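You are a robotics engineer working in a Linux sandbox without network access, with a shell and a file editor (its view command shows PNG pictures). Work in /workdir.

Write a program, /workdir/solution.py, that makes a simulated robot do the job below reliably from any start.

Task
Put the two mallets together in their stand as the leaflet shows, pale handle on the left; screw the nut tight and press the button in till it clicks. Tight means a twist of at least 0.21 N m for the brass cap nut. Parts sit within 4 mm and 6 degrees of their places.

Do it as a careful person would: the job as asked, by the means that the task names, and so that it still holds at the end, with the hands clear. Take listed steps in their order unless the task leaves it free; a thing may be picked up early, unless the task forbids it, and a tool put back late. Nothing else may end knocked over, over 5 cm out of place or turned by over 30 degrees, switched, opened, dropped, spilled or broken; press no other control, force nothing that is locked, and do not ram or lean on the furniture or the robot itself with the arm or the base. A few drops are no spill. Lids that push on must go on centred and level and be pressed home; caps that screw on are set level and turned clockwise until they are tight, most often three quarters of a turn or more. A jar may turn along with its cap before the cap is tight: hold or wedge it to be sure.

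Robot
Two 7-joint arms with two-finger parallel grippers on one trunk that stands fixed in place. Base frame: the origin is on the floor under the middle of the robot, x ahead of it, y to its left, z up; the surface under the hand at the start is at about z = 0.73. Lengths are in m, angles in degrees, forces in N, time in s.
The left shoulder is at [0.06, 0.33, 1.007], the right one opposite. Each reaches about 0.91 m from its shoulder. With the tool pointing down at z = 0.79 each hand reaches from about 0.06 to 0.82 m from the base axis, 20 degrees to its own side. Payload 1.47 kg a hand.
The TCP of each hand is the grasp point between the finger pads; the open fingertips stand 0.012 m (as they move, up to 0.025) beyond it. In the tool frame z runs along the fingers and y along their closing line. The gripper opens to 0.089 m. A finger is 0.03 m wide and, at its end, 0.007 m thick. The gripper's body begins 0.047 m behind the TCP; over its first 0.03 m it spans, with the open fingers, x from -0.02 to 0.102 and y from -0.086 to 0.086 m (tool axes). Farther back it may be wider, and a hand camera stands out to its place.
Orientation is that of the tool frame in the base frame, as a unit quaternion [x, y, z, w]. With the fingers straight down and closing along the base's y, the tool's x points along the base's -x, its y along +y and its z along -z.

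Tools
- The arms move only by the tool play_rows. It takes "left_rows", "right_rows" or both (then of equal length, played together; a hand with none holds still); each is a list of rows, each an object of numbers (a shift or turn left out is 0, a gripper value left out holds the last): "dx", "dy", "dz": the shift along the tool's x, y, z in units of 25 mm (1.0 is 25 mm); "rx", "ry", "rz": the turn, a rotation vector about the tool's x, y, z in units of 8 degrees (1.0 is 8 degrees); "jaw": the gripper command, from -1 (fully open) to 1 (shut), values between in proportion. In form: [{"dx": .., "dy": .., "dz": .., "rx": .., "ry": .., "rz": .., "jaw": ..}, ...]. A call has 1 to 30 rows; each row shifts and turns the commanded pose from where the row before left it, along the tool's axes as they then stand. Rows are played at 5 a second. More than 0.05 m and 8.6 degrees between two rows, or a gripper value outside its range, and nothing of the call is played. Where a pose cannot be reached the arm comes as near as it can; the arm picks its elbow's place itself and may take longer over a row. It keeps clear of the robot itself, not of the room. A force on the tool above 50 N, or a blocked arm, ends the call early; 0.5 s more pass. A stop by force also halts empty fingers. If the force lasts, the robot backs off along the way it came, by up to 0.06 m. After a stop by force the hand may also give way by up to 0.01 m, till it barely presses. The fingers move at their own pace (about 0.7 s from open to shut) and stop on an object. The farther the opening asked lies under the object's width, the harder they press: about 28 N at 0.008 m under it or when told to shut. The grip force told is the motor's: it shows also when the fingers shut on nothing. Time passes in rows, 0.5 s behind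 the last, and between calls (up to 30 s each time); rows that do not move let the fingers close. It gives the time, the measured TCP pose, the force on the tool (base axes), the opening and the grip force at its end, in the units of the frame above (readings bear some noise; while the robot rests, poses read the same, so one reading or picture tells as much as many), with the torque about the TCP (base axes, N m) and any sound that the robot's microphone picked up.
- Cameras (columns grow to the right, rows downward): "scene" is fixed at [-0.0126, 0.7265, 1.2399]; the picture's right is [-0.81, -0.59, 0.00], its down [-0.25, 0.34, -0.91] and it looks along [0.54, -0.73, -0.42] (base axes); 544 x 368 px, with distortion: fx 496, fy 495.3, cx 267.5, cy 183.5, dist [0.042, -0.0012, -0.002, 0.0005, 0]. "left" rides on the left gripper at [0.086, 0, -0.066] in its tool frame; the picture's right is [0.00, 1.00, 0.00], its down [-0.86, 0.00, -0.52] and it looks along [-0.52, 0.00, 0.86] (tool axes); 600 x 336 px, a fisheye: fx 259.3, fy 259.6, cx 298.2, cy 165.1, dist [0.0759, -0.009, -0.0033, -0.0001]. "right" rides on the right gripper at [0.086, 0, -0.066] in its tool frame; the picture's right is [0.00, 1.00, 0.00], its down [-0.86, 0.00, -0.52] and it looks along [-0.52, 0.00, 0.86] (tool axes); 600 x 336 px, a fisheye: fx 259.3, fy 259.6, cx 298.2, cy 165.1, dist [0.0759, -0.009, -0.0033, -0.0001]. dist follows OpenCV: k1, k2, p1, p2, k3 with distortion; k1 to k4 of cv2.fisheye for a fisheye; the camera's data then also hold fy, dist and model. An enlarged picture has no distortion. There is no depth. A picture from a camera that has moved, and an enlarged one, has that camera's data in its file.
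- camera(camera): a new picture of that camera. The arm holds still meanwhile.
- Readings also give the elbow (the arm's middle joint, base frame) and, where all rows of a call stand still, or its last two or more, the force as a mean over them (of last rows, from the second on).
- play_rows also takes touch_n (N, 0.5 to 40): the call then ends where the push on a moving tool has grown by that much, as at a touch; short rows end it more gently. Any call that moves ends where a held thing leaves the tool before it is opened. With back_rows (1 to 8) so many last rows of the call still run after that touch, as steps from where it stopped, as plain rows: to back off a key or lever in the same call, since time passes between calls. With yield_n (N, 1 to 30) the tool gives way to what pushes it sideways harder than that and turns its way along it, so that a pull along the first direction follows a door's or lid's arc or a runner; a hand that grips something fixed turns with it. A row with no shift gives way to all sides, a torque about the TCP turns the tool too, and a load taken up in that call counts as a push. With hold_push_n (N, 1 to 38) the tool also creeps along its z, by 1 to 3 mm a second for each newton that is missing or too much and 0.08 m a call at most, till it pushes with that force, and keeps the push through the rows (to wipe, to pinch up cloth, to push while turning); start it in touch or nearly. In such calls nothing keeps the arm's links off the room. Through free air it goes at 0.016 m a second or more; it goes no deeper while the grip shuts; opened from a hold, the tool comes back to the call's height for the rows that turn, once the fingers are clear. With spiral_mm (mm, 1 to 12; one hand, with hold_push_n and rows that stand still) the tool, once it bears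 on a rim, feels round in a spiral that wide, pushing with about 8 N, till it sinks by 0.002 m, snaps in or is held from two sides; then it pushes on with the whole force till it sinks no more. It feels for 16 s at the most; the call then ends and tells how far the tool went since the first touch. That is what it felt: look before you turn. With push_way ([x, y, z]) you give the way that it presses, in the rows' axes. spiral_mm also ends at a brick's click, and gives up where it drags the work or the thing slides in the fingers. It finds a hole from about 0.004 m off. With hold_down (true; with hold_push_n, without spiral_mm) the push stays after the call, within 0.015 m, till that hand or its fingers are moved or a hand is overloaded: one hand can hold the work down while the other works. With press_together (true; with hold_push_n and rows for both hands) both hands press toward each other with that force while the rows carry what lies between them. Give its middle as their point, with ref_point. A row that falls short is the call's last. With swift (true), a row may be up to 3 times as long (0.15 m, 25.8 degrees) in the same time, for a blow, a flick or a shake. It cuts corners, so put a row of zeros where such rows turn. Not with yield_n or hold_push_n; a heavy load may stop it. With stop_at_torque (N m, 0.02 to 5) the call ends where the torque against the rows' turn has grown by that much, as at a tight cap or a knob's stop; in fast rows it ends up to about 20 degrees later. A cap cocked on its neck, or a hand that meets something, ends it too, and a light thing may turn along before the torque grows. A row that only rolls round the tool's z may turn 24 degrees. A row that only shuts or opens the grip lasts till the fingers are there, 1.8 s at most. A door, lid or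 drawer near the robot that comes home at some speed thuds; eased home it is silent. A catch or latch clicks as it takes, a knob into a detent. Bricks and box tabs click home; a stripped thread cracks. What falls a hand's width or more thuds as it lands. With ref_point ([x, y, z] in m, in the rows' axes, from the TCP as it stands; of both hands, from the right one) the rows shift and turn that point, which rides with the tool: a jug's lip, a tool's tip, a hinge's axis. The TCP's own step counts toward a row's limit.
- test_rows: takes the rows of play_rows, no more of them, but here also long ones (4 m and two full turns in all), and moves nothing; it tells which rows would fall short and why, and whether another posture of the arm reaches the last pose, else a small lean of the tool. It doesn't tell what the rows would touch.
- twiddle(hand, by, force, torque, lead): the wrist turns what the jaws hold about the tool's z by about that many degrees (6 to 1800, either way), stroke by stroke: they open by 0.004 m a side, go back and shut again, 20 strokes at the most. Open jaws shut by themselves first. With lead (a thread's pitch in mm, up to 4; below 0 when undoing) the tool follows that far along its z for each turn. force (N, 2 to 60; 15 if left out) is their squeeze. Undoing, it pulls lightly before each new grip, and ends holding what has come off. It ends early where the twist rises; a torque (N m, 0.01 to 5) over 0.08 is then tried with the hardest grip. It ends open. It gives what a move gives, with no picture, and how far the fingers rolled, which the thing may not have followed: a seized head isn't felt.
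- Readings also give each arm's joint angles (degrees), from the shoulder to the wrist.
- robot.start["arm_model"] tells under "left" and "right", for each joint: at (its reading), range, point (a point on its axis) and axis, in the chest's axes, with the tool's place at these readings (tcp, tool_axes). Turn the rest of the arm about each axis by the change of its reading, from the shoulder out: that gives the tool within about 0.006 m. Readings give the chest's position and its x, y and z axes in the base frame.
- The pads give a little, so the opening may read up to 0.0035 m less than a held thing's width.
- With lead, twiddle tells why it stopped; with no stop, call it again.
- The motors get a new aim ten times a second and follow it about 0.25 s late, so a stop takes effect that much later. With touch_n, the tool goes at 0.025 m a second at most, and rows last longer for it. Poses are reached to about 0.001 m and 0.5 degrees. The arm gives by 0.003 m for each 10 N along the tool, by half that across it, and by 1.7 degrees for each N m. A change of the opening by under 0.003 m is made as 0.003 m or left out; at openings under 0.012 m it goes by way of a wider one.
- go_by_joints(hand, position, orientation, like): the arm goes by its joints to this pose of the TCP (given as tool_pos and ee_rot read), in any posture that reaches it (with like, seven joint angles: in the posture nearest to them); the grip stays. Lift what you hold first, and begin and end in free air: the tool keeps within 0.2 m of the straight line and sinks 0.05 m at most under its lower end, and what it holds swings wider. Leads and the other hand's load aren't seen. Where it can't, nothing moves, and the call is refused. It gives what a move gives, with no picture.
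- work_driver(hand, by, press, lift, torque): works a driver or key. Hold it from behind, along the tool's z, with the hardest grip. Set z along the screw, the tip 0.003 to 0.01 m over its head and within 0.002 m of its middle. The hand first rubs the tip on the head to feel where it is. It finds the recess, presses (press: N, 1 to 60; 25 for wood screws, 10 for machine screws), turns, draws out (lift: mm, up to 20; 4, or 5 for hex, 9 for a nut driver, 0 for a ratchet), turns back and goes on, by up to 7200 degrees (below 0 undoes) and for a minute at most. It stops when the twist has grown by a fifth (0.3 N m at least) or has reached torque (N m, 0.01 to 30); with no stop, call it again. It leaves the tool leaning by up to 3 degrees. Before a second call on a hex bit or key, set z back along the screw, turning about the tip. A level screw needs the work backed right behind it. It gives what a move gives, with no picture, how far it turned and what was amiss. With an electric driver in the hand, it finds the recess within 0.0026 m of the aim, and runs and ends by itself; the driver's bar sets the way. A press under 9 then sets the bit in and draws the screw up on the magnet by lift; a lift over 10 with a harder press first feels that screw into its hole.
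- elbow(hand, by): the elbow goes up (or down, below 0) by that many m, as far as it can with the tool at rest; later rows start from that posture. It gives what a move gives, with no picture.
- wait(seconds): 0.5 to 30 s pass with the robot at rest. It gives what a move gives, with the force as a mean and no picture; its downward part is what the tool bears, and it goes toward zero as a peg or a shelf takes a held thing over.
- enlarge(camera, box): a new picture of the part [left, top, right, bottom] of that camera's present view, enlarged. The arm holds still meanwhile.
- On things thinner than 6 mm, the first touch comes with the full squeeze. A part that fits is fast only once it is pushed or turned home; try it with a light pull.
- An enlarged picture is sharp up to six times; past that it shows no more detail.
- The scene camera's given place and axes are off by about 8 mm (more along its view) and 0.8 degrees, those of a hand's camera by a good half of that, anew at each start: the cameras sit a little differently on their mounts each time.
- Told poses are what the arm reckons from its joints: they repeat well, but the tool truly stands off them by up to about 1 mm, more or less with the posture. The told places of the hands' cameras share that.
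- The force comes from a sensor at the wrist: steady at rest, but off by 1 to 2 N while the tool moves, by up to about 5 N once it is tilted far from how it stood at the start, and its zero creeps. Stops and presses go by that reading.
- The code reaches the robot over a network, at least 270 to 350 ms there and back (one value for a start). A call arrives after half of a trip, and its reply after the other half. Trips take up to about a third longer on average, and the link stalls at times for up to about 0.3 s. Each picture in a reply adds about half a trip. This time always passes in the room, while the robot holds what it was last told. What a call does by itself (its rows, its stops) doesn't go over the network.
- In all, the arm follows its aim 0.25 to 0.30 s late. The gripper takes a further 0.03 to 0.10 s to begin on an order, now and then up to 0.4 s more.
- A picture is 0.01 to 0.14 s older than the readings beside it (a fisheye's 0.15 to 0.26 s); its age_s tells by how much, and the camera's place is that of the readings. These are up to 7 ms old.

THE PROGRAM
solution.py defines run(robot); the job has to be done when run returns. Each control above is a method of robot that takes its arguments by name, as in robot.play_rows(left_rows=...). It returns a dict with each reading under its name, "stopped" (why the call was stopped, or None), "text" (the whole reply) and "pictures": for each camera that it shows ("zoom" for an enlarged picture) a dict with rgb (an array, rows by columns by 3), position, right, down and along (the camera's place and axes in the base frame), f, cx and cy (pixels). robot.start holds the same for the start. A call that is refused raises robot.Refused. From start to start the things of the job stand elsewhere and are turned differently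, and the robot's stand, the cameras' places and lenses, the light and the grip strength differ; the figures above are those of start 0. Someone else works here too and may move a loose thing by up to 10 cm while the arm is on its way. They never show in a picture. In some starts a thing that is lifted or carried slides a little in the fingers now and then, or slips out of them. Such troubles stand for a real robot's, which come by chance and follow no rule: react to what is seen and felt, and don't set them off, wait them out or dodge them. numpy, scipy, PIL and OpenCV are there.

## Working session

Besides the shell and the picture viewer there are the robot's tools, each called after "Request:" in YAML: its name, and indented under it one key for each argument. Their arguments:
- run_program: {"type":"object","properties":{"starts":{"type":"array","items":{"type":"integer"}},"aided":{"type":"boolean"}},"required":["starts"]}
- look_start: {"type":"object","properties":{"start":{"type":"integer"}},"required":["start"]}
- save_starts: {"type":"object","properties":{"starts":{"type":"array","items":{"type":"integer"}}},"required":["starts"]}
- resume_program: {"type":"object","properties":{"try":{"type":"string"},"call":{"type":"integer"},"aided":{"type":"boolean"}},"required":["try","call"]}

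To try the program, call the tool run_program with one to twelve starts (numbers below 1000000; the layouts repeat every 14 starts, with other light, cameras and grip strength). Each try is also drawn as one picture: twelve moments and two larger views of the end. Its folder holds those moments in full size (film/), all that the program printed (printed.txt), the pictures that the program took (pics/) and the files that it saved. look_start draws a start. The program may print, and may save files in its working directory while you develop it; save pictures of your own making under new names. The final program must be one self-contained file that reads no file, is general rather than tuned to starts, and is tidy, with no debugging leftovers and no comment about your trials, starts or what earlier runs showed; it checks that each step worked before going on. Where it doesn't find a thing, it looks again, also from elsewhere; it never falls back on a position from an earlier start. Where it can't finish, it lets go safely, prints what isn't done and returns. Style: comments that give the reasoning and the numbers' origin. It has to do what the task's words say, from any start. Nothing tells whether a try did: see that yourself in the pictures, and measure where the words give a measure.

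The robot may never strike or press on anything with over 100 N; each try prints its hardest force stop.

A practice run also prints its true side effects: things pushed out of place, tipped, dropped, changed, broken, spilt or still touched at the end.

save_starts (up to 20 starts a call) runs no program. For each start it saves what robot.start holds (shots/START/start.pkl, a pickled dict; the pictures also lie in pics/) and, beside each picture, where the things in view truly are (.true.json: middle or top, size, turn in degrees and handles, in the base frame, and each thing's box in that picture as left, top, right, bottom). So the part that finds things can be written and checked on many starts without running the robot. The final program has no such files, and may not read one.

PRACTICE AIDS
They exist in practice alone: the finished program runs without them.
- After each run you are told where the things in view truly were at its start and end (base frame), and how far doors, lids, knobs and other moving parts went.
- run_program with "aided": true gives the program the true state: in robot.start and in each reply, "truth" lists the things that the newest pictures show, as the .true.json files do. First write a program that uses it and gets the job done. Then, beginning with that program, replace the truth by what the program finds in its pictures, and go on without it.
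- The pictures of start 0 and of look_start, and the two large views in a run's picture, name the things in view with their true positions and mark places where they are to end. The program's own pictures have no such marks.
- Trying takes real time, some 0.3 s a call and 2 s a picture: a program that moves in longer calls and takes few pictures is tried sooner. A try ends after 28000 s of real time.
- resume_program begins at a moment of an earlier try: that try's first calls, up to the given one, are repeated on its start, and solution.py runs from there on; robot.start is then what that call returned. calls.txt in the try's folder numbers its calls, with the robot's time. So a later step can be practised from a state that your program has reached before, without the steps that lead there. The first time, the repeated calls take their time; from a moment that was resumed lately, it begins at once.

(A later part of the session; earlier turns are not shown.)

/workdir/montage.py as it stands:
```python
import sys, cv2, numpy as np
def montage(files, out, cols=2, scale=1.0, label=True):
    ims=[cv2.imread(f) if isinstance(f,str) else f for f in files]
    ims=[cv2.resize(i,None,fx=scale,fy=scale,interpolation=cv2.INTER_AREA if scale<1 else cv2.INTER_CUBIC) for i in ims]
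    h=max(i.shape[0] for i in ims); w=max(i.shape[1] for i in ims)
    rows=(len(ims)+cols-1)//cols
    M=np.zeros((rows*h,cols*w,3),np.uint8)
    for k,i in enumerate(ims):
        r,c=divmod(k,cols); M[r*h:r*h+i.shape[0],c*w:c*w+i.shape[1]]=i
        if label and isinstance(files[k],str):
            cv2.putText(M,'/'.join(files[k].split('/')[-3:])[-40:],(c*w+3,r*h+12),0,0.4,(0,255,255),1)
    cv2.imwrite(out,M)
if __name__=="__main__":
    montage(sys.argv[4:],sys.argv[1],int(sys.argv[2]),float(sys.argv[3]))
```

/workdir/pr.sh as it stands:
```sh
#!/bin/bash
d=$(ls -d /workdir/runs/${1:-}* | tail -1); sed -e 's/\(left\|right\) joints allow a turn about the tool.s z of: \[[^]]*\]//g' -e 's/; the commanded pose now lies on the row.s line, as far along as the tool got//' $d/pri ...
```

Request:
resume_program:
  try: "008_start0"
  call: 102
  aided: true

```text
start 0: the program ran to its end; ended at 311 s after 45 calls; force stops 0; side effects: carver head on the floor; carver handle is still touched; picture: runs/009_start0/film.png
truly, at the start (base frame, m): pale studded handle middle [0.548, 0.295, 0.758], turned -116.0 degrees; brass ferrule middle [0.52, -0.163, 0.757], turned -85.0 degrees; dark tapered head middle [0.509, -0.011, 0.767], turned -11.0 degrees; brown bored handle middle [0.562, 0.366, 0.758], turned -116.0 degrees; brass ferrule middle [0.525, -0.213, 0.757], turned -85.0 degrees; pale cross head middle [0.691, -0.347, 0.753], turned -173.0 degrees; brass cap nut middle [0.529, -0.26, 0.758], turned -85.0 degrees; dark wooden button middle [0.452, -0.213, 0.742], turned 68.0 degrees; fittings block middle [0.527, -0.235, 0.74], turned -85.0 degrees; handle cradle middle [0.528, 0.344, 0.741], turned -116.0 degrees; mallet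 leaflet middle [0.792, -0.021, 0.863], turned -96.0 degrees
truly, at the end (base frame, m): pale studded handle middle [0.626, 0.129, 0.849], turned -115.0 degrees; brass ferrule middle [0.627, 0.129, 0.867], turned -69.0 degrees; dark tapered head middle [0.146, 0.487, 0.026], turned 80.0 degrees; brown bored handle middle [0.625, 0.01, 0.828], turned -115.0 degrees; brass ferrule middle [0.625, 0.01, 0.865], turned -70.0 degrees; pale cross head middle [0.691, -0.347, 0.753], turned -173.0 degrees; brass cap nut middle [0.628, 0.129, 0.962], turned -87.0 degrees; dark wooden button middle [0.452, -0.213, 0.742], turned 68.0 degrees; mallet leaflet middle [0.792, -0.021, 0.863], turned -96.0 degrees; handle cradle middle [0.528, 0.344, 0.741], turned -116.0 degrees; fittings block middle [0.527, -0.235, 0.74], turned -85.0 degrees
urn about the tool's z of: [280.0, -300.0]
26 move right [0.6162 0.1259 0.8302] err [-0.0692 -0.4821 -0.5495] 0.27 F [1.0, -0.5, 2.3] M [-0.14, 0.38, 0.11] gap 0.06 right joints allow a turn about the tool's z of: [280.0, -310.0]
27 grip right 0 -> 0.0295 27.9 F [1.0, -0.4, 2.3] right joints allow a turn about the tool's z of: [280.0, -300.0]
   T pale studded handle [0.626, 0.129, 0.847] -116.0 1 [0.738, 0.957]
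29 move left [0.625  0.13   1.0196] err [0.3 0.5 0.2] 0.21 F [-0.1, 0.2, -0.7] M [-0.03, 0.0, 0.01] gap 0.0295 left joints allow a turn about the tool's z of: [170.0, -200.0]
31 move left [0.625  0.13   0.9896] err [-0.4  0.3  0.2] 0.29 F [0.2, 0.3, -0.2] M [-0.05, 0.04, 0.0] gap 0.0295 left joints allow a turn about the tool's z of: [170.0, -200.0]
   T pale studded handle [0.626, 0.129, 0.847] -116.0 1 [0.738, 0.957]
   T brass cap nut [0.625, 0.13, 0.97] -85.0 0 [0.961, 0.978]
33 zoom left [208, 176, 388, 277]
35 move left [0.625  0.13   0.9746] err [ 0.3 -0.5 10.5] 0.13 F [0.0, 0.6, 1.1] M [-0.08, 0.02, 0.0] gap 0.0295 left joints allow a turn about the tool's z of: [170.0, -200.0] | stopped in row 5 (left hand): the force on the tool changed by as much as was asked; the commanded pose now lies on the row's line, as far along as the tool got
   T pale studded handle [0.626, 0.129, 0.847] -116.0 1 [0.738, 0.957]
   T brass cap nut [0.626, 0.13, 0.964] -85.0 0 [0.956, 0.972]
37 zoom scene [131, 89, 221, 150]
38 left [0.6259, 0.1294, 0.9853] [0.966, -0.259, -0.003, -0.001] F [0.0, 0.5, 0.3] M [-0.09, 0.0, 0.01] gap 0.0449 0.2 fingers rolled: 360.0 | strokes: 4
252.3 None [18.1, 25.9, 1.9, 79.3, -0.9, 75.2, -10.1]
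   T pale studded handle [0.627, 0.129, 0.849] -115.0 1 [0.739, 0.958]
   T brass cap nut [0.628, 0.129, 0.964] -86.0 1 [0.956, 0.972]
40 left [0.6272, 0.1281, 0.9853] [0.966, -0.257, -0.004, 0.0] F [-0.3, 0.6, 0.0] M [-0.09, -0.04, 0.0] gap 0.0449 0.0 fingers rolled: 360.0 | strokes: 4
281.1 None [16.1, 26.4, 4.7, 78.6, -2.1, 75.5, -8.9]
   T pale studded handle [0.627, 0.129, 0.849] -115.0 1 [0.74, 0.959]
   T brass cap nut [0.628, 0.129, 0.963] -87.0 1 [0.955, 0.972]
42 left [0.6279, 0.1283, 0.9847] [0.967, -0.256, -0.002, -0.001] F [0.1, 0.2, 0.2] M [-0.03, 0.02, 0.01] gap 0.0444 0.1 fingers rolled: 360.0 | strokes: 4
310.1 None [14.9, 26.4, 6.3, 78.8, -3.1, 75.2, -8.3]
   T pale studded handle [0.626, 0.129, 0.849] -115.0 1 [0.74, 0.958]
   T brass cap nut [0.628, 0.129, 0.962] -87.0 1 [0.954, 0.97]
44 zoom scene [131, 89, 221, 150]
```

```bash
cd /workdir; ./pr.sh | grep -v 'zoom\|cradle' | cut -c1-200 | head -24; D=runs/009_start0; ls $D/pics | grep png | tr '\n' ' '; python3 montage.py m.png 3 0.7 $(ls $D/pics/*scene.png | tail -9 | head -4) $(ls $D/pics/*zoom.png | tail -4) $(ls $D/pics/*right.png | tail -1)
```

```text
1 gj right [ 0.5293 -0.26    0.9767] err [ 0.4    -1.1     0.0307] 0.14 dt 2.1 [16.4, 0.6, -8.1, 114.7, 0.1, 64.6, -11.6] [  8.   1.   0. 115.  -0.  65. -12.] 
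2 grip right 0.042 -> 0.042 0.1 F [0.1, 0.6, 0.4] 
4 move right [ 0.5293 -0.26    0.7767] err [ 0.3    -0.2    -0.7693] 0.04 F [0.0, 0.8, 0.4] M [-0.12, 0.02, 0.01] gap 0.042 
5 grip right 0 -> 0.03 27.7 F [-0.2, 0.9, 0.5] 
6 move right [ 0.5295 -0.2602  0.8359] err [-0.4  0.6  0.5] 0.64 F [0.1, 1.0, -0.6] M [-0.14, 0.03, 0.0] gap 0.03 
8 move right [0.46   0.03   0.8359] err [-0.8 -0.1 -0.5] 0.31 F [0.1, 0.2, -0.2] M [-0.03, 0.03, 0.01] gap 0.03 
10 move right [0.46   0.03   0.7609] err [-0.1  1.1 -0.1] 0.42 F [0.0, 0.7, -0.3] M [-0.1, 0.01, 0.01] gap 0.03 
11 move right [0.46   0.03   0.7519] err [ 0.5 -0.9  3.9] 0.18 F [0.3, 1.3, 0.6] M [-0.11, 0.03, 0.0] gap 0.03  | stopped in row 3 (right hand): the force on the tool changed by as much as was asked
12 grip right 0.045 -> 0.0451 0.0 F [0.2, 0.6, 0.5] 
13 move right [0.46   0.03   0.9059] err [ 0.1 -0.2 -0.6] 0.14 F [-0.1, 0.8, -0.1] M [-0.11, 0.0, 0.0] gap 0.0451 
   T brass cap nut [0.461, 0.028, 0.738] -85.0 0 [0.73, 0.746]
no ik [ 0.35 -0.25  1.05] [0.0506 0.0506 0.0506]
15 gj right [ 0.35 -0.25  1.05] err [-0.1 -0.2 -0.4] 0.09 dt 4.1 [94.9, -74.9, -21.6, 167.7, 99.7, -71.2, -96.8] [ 15. -94.  -6. 181.   2.  29.  -8.] 
16 grip right 0.06 -> 0.06 0.1 F [0.6, -0.2, 1.7] 
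17 gj left [0.461  0.028  0.9582] err [-0.2     1.1     0.1307] 0.27 dt 3.1 [32.2, 6.5, 4.8, 110.6, -0.4, 63.0, 7.2] [ 37.   7.  -0. 111.   0.  63.   7.] 
18 grip left 0.042 -> 0.0425 0.0 F [-0.1, 0.0, -0.1] 
20 move left [0.461  0.028  0.7582] err [-0.8     0.      0.5307] 0.19 F [-0.2, 0.4, 0.3] M [-0.07, -0.04, 0.01] gap 0.0425 
21 grip left 0 -> 0.0295 27.7 F [-0.3, 0.5, 0.2] 
22 move left [0.4602 0.028  1.05  ] err [-0.9  1.6 -0.6] 0.44 F [0.2, 0.4, -0.8] M [-0.05, 0.02, 0.0] gap 0.0295 
   T brass cap nut [0.46, 0.03, 1.029] -85.0 0 [1.021, 1.037]
refused it found no way there; nothing moved
24 move right [0.5632 0.1012 0.8437] err [ 0.2155 -0.4749  0.8534] 0.31 F [1.4, -0.3, 2.2] M [-0.15, 0.37, 0.1] gap 0.06 
26 move right [0.6162 0.1259 0.8302] err [-0.0692 -0.4821 -0.5495] 0.27 F [1.0, -0.5, 2.3] M [-0.14, 0.38, 0.11] gap 0.06 
27 grip right 0 -> 0.0295 27.9 F [1.0, -0.4, 2.3] 
128_zoom.png 136_zoom.png 144_scene.png 154_scene.png 160_scene.png 164_scene.png 165_zoom.png 166_right.png 168_scene.png 169_zoom.png 172_scene.png 175_scene.png 178_scene.png 179_zoom.png 
```

View /workdir/m.png

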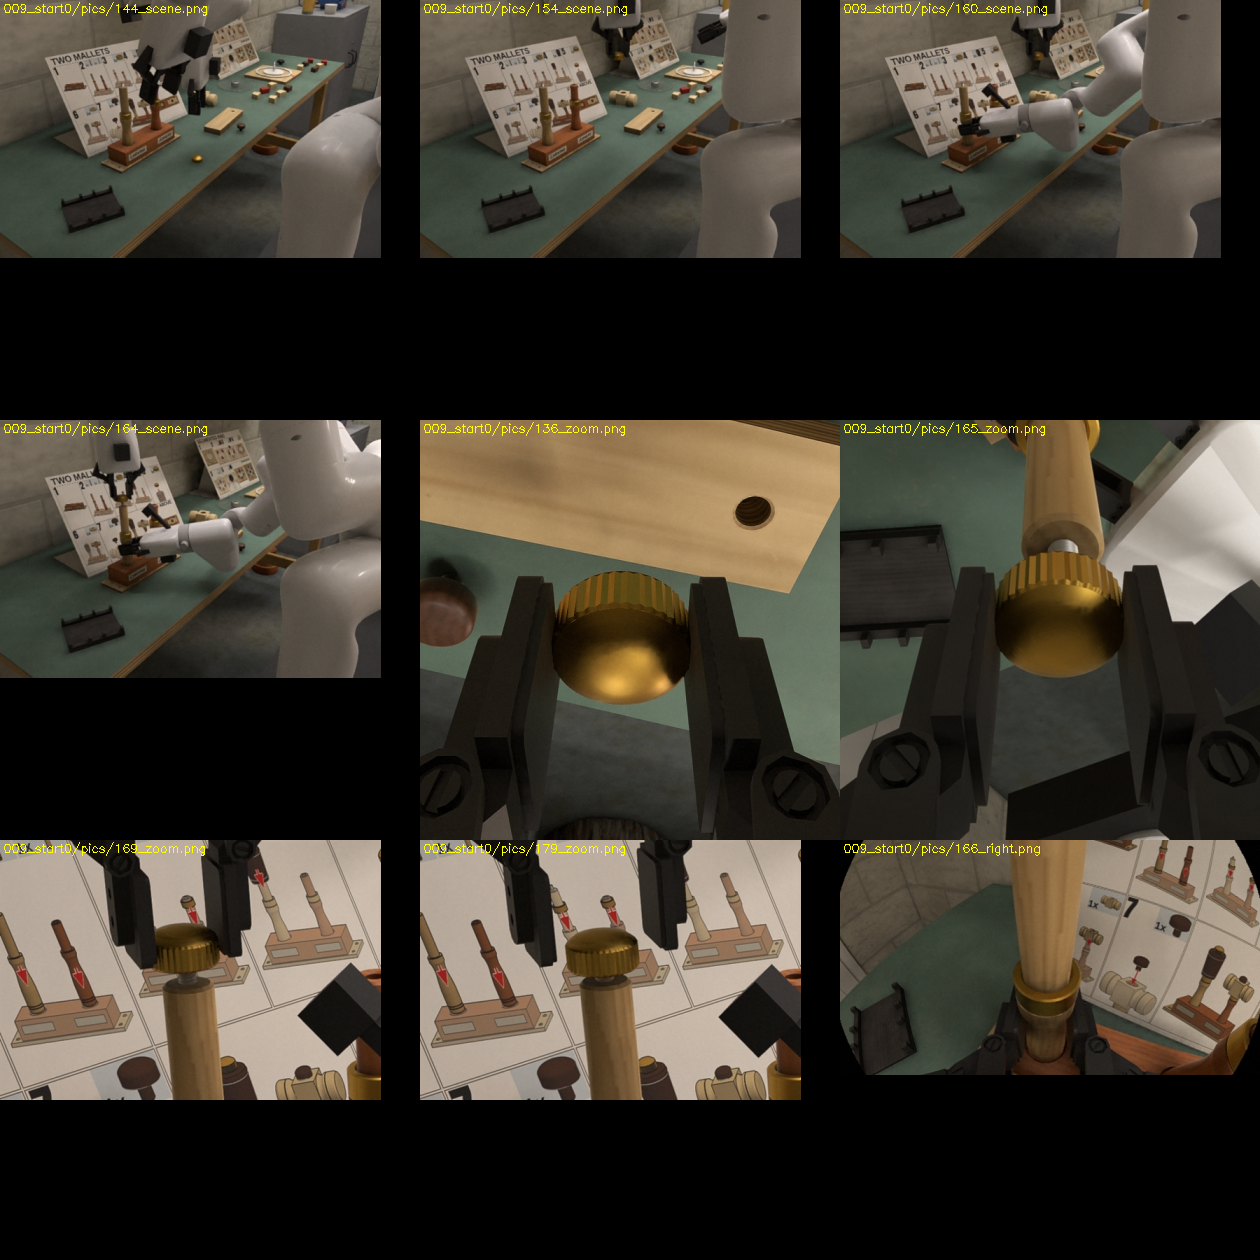

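```bash
cd /workdir; ls; ls dev runs; cat mk.sh pr.sh; cat dev/xlib.py
```

```text
__pycache__
dev
m.png
m2.png
mk.sh
montage.py
pics
pr.sh
runs
shots
solution.py
start0
dev:
calib.py
e1.py
e2.py
e3.py
e4.py
e5.py
e6.py
e7.py
mount0.pkl
p10_geom.py
p20_tmp.py
p30_view.py
t1.py
t2.py
t3.py
t4.py
t5.py
t6.py
v.py
xlib.py

runs:
002_start0
003_start0
004_start0
005_start0
006_start0
007_start0
008_start0
009_start0
#!/bin/bash
cd /workdir/dev; cat "$@" > ../solution.py; python3 -m py_compile ../solution.py
#!/bin/bash
d=$(ls -d /workdir/runs/${1:-}* | tail -1); sed -e 's/\(left\|right\) joints allow a turn about the tool.s z of: \[[^]]*\]//g' -e 's/; the commanded pose now lies on the row.s line, as far along as the tool got//' $d/printed.txt
import numpy as np, cv2, json, pickle
from scipy.spatial.transform import Rotation as Rot
np.set_printoptions(precision=4, suppress=True, linewidth=160)
def unit(v):
    v=np.asarray(v,float); return v/np.linalg.norm(v)
def rv(v): return Rot.from_rotvec(v).as_matrix()
def Rz(d): return rv([0,0,np.radians(d)])
def Ry(d): return rv([0,np.radians(d),0])
def Rx(d): return rv([np.radians(d),0,0])
DOWN=np.diag([-1.,1,-1])
def tool(yaw=0,pitch=0,roll=0):
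    return Rz(yaw)@Ry(-pitch)@DOWN@Rz(roll)
CAMP=np.array([0.086,0,-0.066]); CAMZ=unit([-0.518,0,0.855])
def jaw_for(gap): return float(np.clip(1-2*gap/0.089,-1,1))
class X:
    def __init__(s,robot):
        s.r=robot; s.last=robot.start; s.n=0; s.log=[]
    def pose(s,h):
        return np.array(s.last[h+'_tool_pos']), Rot.from_quat(s.last[h+'_ee_rot']).as_matrix()
    def call(s,name,**k):
        r=getattr(s.r,name)(**k); s.n+=1
        if 'left_tool_pos' in r: s.last=r
        s.rep=r
        return r
    def rows(s,p0,R0,p1,R1,step=0.04,ang=8,n=None):
        w=Rot.from_matrix(R0.T@R1).as_rotvec()
        n=n or max(1,int(np.ceil(max(np.linalg.norm(p1-p0)/step,np.degrees(np.linalg.norm(w))/ang))))
        out=[]
        for i in range(n):
            d=(R0@rv(w*i/n)).T@(p1-p0)/n/0.025; a=np.degrees(w)/n/8
            out.append(dict(dx=float(d[0]),dy=float(d[1]),dz=float(d[2]),rx=float(a[0]),ry=float(a[1]),rz=float(a[2])))
        return out
    def move(s,h,p,R=None,step=0.04,ang=8,gap=None,say=True,**k):
        p0,R0=s.pose(h); R=R0 if R is None else R; p=np.array(p,float)
        rows=s.rows(p0,R0,p,R,step,ang)
        if gap is not None: rows[0]['jaw']=jaw_for(gap)
        for i in range(0,len(rows),30):
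            r=s.call('play_rows',**{h+'_rows':rows[i:i+30]},**k)
            if r['stopped']: break
        p1,R1=s.pose(h)
        if say: print(s.n,'move',h,p,'err',(p1-p)*1000,'%.2f'%np.degrees(Rot.from_matrix(R.T@R1).magnitude()),'F',r[h+'_wrist_force'],'M',r[h+'_moment'],'gap',r[h+'_finger_gap'],s.extra(r))
        return r
    def extra(s,r):
        return ' | '.join(l for l in r['text'].split('\n') if not l.startswith(('left_','right_','chest','time_s')))
    def grip(s,h,gap):
        r=s.call('play_rows',**{h+'_rows':[{'jaw':jaw_for(gap)}]})
        print(s.n,'grip',h,gap,'->',r[h+'_finger_gap'],r[h+'_gripper_force'],'F',r[h+'_wrist_force'],s.extra(r)); return r
    def show(s,h,r=None):
        r=r or s.last
        print(s.n,h,r[h+'_tool_pos'],r[h+'_ee_rot'],'F',r[h+'_wrist_force'],'M',r[h+'_moment'],'gap',r[h+'_finger_gap'],r[h+'_gripper_force'],s.extra(r))
    def cam(s,c):
        r=s.call('camera',camera=c); s.lastpic=r['pictures'][c]; return r['pictures'][c]
    def zoom(s,c,P,half=60,pic=None):
        pic=pic or (s.r.start['pictures']['scene'] if c=='scene' else s.handcam(c))
        u=project(pic,np.array([P],float))[0]; H,W=pic['rgb'].shape[:2]
        box=[u[0]-half,u[1]-half*H/W,u[0]+half,u[1]+half*H/W]
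        box=[int(np.clip(box[0],0,W)),int(np.clip(box[1],0,H)),int(np.clip(box[2],0,W)),int(np.clip(box[3],0,H))]
        r=s.call('enlarge',camera=c,box=box); print(s.n,'zoom',c,box); return r['pictures']['zoom']
    def handcam(s,h):
        c=dict(s.r.start['pictures'].get(h) or s.cam(h)); p,R=s.pose(h)
        c.update(position=p+R@CAMP,right=R[:,1],along=R@CAMZ,down=np.cross(R@CAMZ,R[:,1])); return c
    def truth(s,name,r=None):
        return [t for t in (r or s.rep)['truth'] if name in t['name']]
    def look_from(s,h,P,dist,yaw=0,pitch=0,roll=0,**k):
        R=tool(yaw,pitch,roll); c=np.array(P)-dist*(R@CAMZ); return s.move(h,c-R@CAMP,R,**k)
def project(c,P):
    Q=(np.asarray(P)-c['position'])@np.array([c['right'],c['down'],c['along']]).T
    f=c['f']; fy=c.get('fy',f)
    if c.get('model')=='fisheye':
        r=np.hypot(Q[...,0],Q[...,1])+1e-12; t=np.arctan2(r,Q[...,2]); k=c['dist']
        d=t*(1+k[0]*t**2+k[1]*t**4+k[2]*t**6+k[3]*t**8); x=Q[...,0]*d/r; y=Q[...,1]*d/r
    else:
        x=Q[...,0]/Q[...,2]; y=Q[...,1]/Q[...,2]
        if 'dist' in c:
            k=c['dist']; r2=x*x+y*y; g=1+k[0]*r2+k[1]*r2**2+k[4]*r2**3
            x,y=x*g+2*k[2]*x*y+k[3]*(r2+2*x*x),y*g+k[2]*(r2+2*y*y)+2*k[3]*x*y
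    return np.stack([f*x+c['cx'],fy*y+c['cy']],-1)
def loadpic(path):
    c=json.load(open(path+'.json')); c={k:(np.array(v) if isinstance(v,list) else v) for k,v in c.items()}
    c['rgb']=cv2.imread(path+'.png')[:,:,::-1]; return c
def plane_view(c,o,u,v,w,h,res):
    a=(np.arange(int(w/res))+.5)*res-w/2; b=(np.arange(int(h/res))+.5)*res-h/2
    P=np.array(o)+a[None,:,None]*np.array(u)+b[:,None,None]*np.array(v)
    m=project(c,P).astype(np.float32)
    return cv2.remap(np.ascontiguousarray(c['rgb']),m[...,0],m[...,1],cv2.INTER_CUBIC)

def rodrigues(a,t):
    K=np.array([[0,-a[2],a[1]],[a[2],0,-a[0]],[-a[1],a[0],0]])
    return np.eye(3)+np.sin(t)[:,None,None]*K+(1-np.cos(t))[:,None,None]*(K@K)
class Kin:
    def __init__(s,start,h):
        m=start['arm_model'][h]; C=np.array(start['chest axes']).T; o=np.array(start['chest position'])
        s.at=np.radians(m['at']); s.lo,s.hi=np.radians(m['range']).T
        s.pt=np.array(m['point'])@C.T+o; s.ax=np.array([unit(a) for a in m['axis']])@C.T
        s.tcp=C@m['tcp']+o; s.R=C@Rot.from_matrix(np.array(m['tool_axes']).T).as_matrix()
    def fk(s,q):
        q=np.atleast_2d(q); n=len(q); R=np.tile(np.eye(3),(n,1,1)); t=np.zeros((n,3)); P=[];A=[]
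        for j in range(7):
            p=R@s.pt[j]+t; P.append(p); A.append(R@s.ax[j])
            R=R@rodrigues(s.ax[j],q[:,j]-s.at[j]); t=p-R@s.pt[j]
        return R@s.tcp+t,R@s.R,np.stack(P,1),np.stack(A,1)
    def ik(s,p,R,q0,rest=None,it=60):
        p=np.atleast_2d(p); R=R.reshape(-1,3,3); q=np.broadcast_to(q0,(len(p),7)).copy()
        for i in range(it):
            x,Rx_,P,A=s.fk(q)
            e=np.c_[p-x,0.3*Rot.from_matrix(R@Rx_.transpose(0,2,1)).as_rotvec()]
            J=np.concatenate([np.cross(A,x[:,None]-P),0.3*A],2).transpose(0,2,1)
            Ji=J.transpose(0,2,1)@np.linalg.inv(J@J.transpose(0,2,1)+4e-4*np.eye(6))
            d=(Ji@e[...,None])[...,0]
            if rest is not None and i<it-10:
                g=0.3*(rest-q); d+=g-(Ji@(J@g[...,None]))[...,0]
            q=np.clip(q+d/np.maximum(1,np.abs(d).max(1,keepdims=True)/0.3),s.lo,s.hi)
        return q,np.linalg.norm(e,axis=1)
_call=X.call
def call(s,name,**k):
    r=_call(s,name,**k); s.log.append((name,k,{a:b for a,b in r.items() if a!='pictures'}))
    pickle.dump((({a:b for a,b in s.r.start.items() if a!='pictures'}),s.log),open('log.pkl','wb')); return r
X.call=call
def q_of(r,h): return np.radians(r[h+'_joint angles'])
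def gj(s,h,p,R,like=None):
    k={} if like is None else dict(like=[float(v) for v in np.degrees(like)])
    t=s.last['time_s']
    try: r=s.call('go_by_joints',hand=h,position=[float(v) for v in p],orientation=[float(v) for v in Rot.from_matrix(R).as_quat()],**k)
    except s.r.Refused as e: print('refused',e); return None
    p1,R1=s.pose(h)
    print(s.n,'gj',h,np.array(p),'err',(p1-p)*1000,'%.2f'%np.degrees(Rot.from_matrix(R.T@R1).magnitude()),'dt %.1f'%(r['time_s']-t),r[h+'_joint angles'],k.get('like') and np.round(k['like']),s.extra(r)); return r
X.gj=gj
def view_pose(P,dist,yaw,tilt,roll):
    """camera axis leans `tilt` from vertical toward azimuth yaw; roll about the optical axis (0: camera on near side)"""
    R=tool(yaw,tilt-31.2); a=R@CAMZ; R=rv(a*np.radians(roll))@R
    return np.array(P)-dist*a-R@CAMP,R
REST=np.radians([0,10,0,100,0,60,0])
def solve(s,h,p,R):
    K=Kin(s.r.start,h); sg=-1 if h=='left' else 1
    az=np.arctan2(p[1]-K.pt[0][1],p[0]-0.06)
    seeds=np.tile(REST,(3,1)); seeds[:,0]=sg*az; seeds[:,6]=[-2,0,2]
    q,e=K.ik(np.tile(p,(3,1)),np.tile(R,(3,1,1)),seeds,rest=seeds*[1,1,1,1,1,1,0])
    i=np.argmin(e*1000+0.1*np.abs(q-seeds*[1,1,1,1,1,1,0]).sum(1)); 
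    if e[i]>0.002: print('no ik',p,e)
    return q[i]
def goto(s,h,p,R): return s.gj(h,p,R,solve(s,h,np.array(p),R))
X.goto=goto
def savepic(s,h,p,name):
    pickle.dump(dict(pic=p,pose=s.pose(h),truth=s.rep.get('truth')),open(name+'.pkl','wb'))
X.savepic=savepic
def tr(s,*names):
    r=s.call('camera',camera='scene')
    for t in r['truth']:
        if any(n in t['name'] for n in names): print('   T',t['name'],t['centre'],t['yaw'],t['tilt'],t['foot_top_z'])
    return r['truth']
X.tr=tr
def gpose(P,R,depth=0.008): return np.array(P,float)-depth*R[:,2]
UP=np.array([0,0,1.])
def tipz(g): return 0.0255-0.0546+np.sqrt(0.0546**2-(g/2-0.0085)**2)
def lowgrip(P,R,g,u):
    """TCP so that the lowest finger corner is at height P[2], and the axis through P lies u outward of it"""
    sx=-1 if R[2,0]>1e-6 else 1
    h=unit(R[:,0]*[1,1,0])*-sx
    return np.array(P,float)-u*h-R@[sx*0.016,0,tipz(g)]
def fine(s,h,p,R,**k):
    s.move(h,p,R,say=False,**k); s.move(h,p,R,step=0.01)
X.fine=fine
def push(s,h,n,rows=10,**k):
    p,R=s.pose(h); w=R.T@-UP
    r=s.call('play_rows',**{h+'_rows':[{}]*rows},hold_push_n=n,push_way=[float(v) for v in w],**k); print('  push',n,k,'went',(s.pose(h)[0]-p)*1000,'t',r['time_s']); s.show(h); return r
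X.push=push
HL=np.array([0.625,0.13,0.738]); HR=np.array([0.625,0.01,0.738])
```

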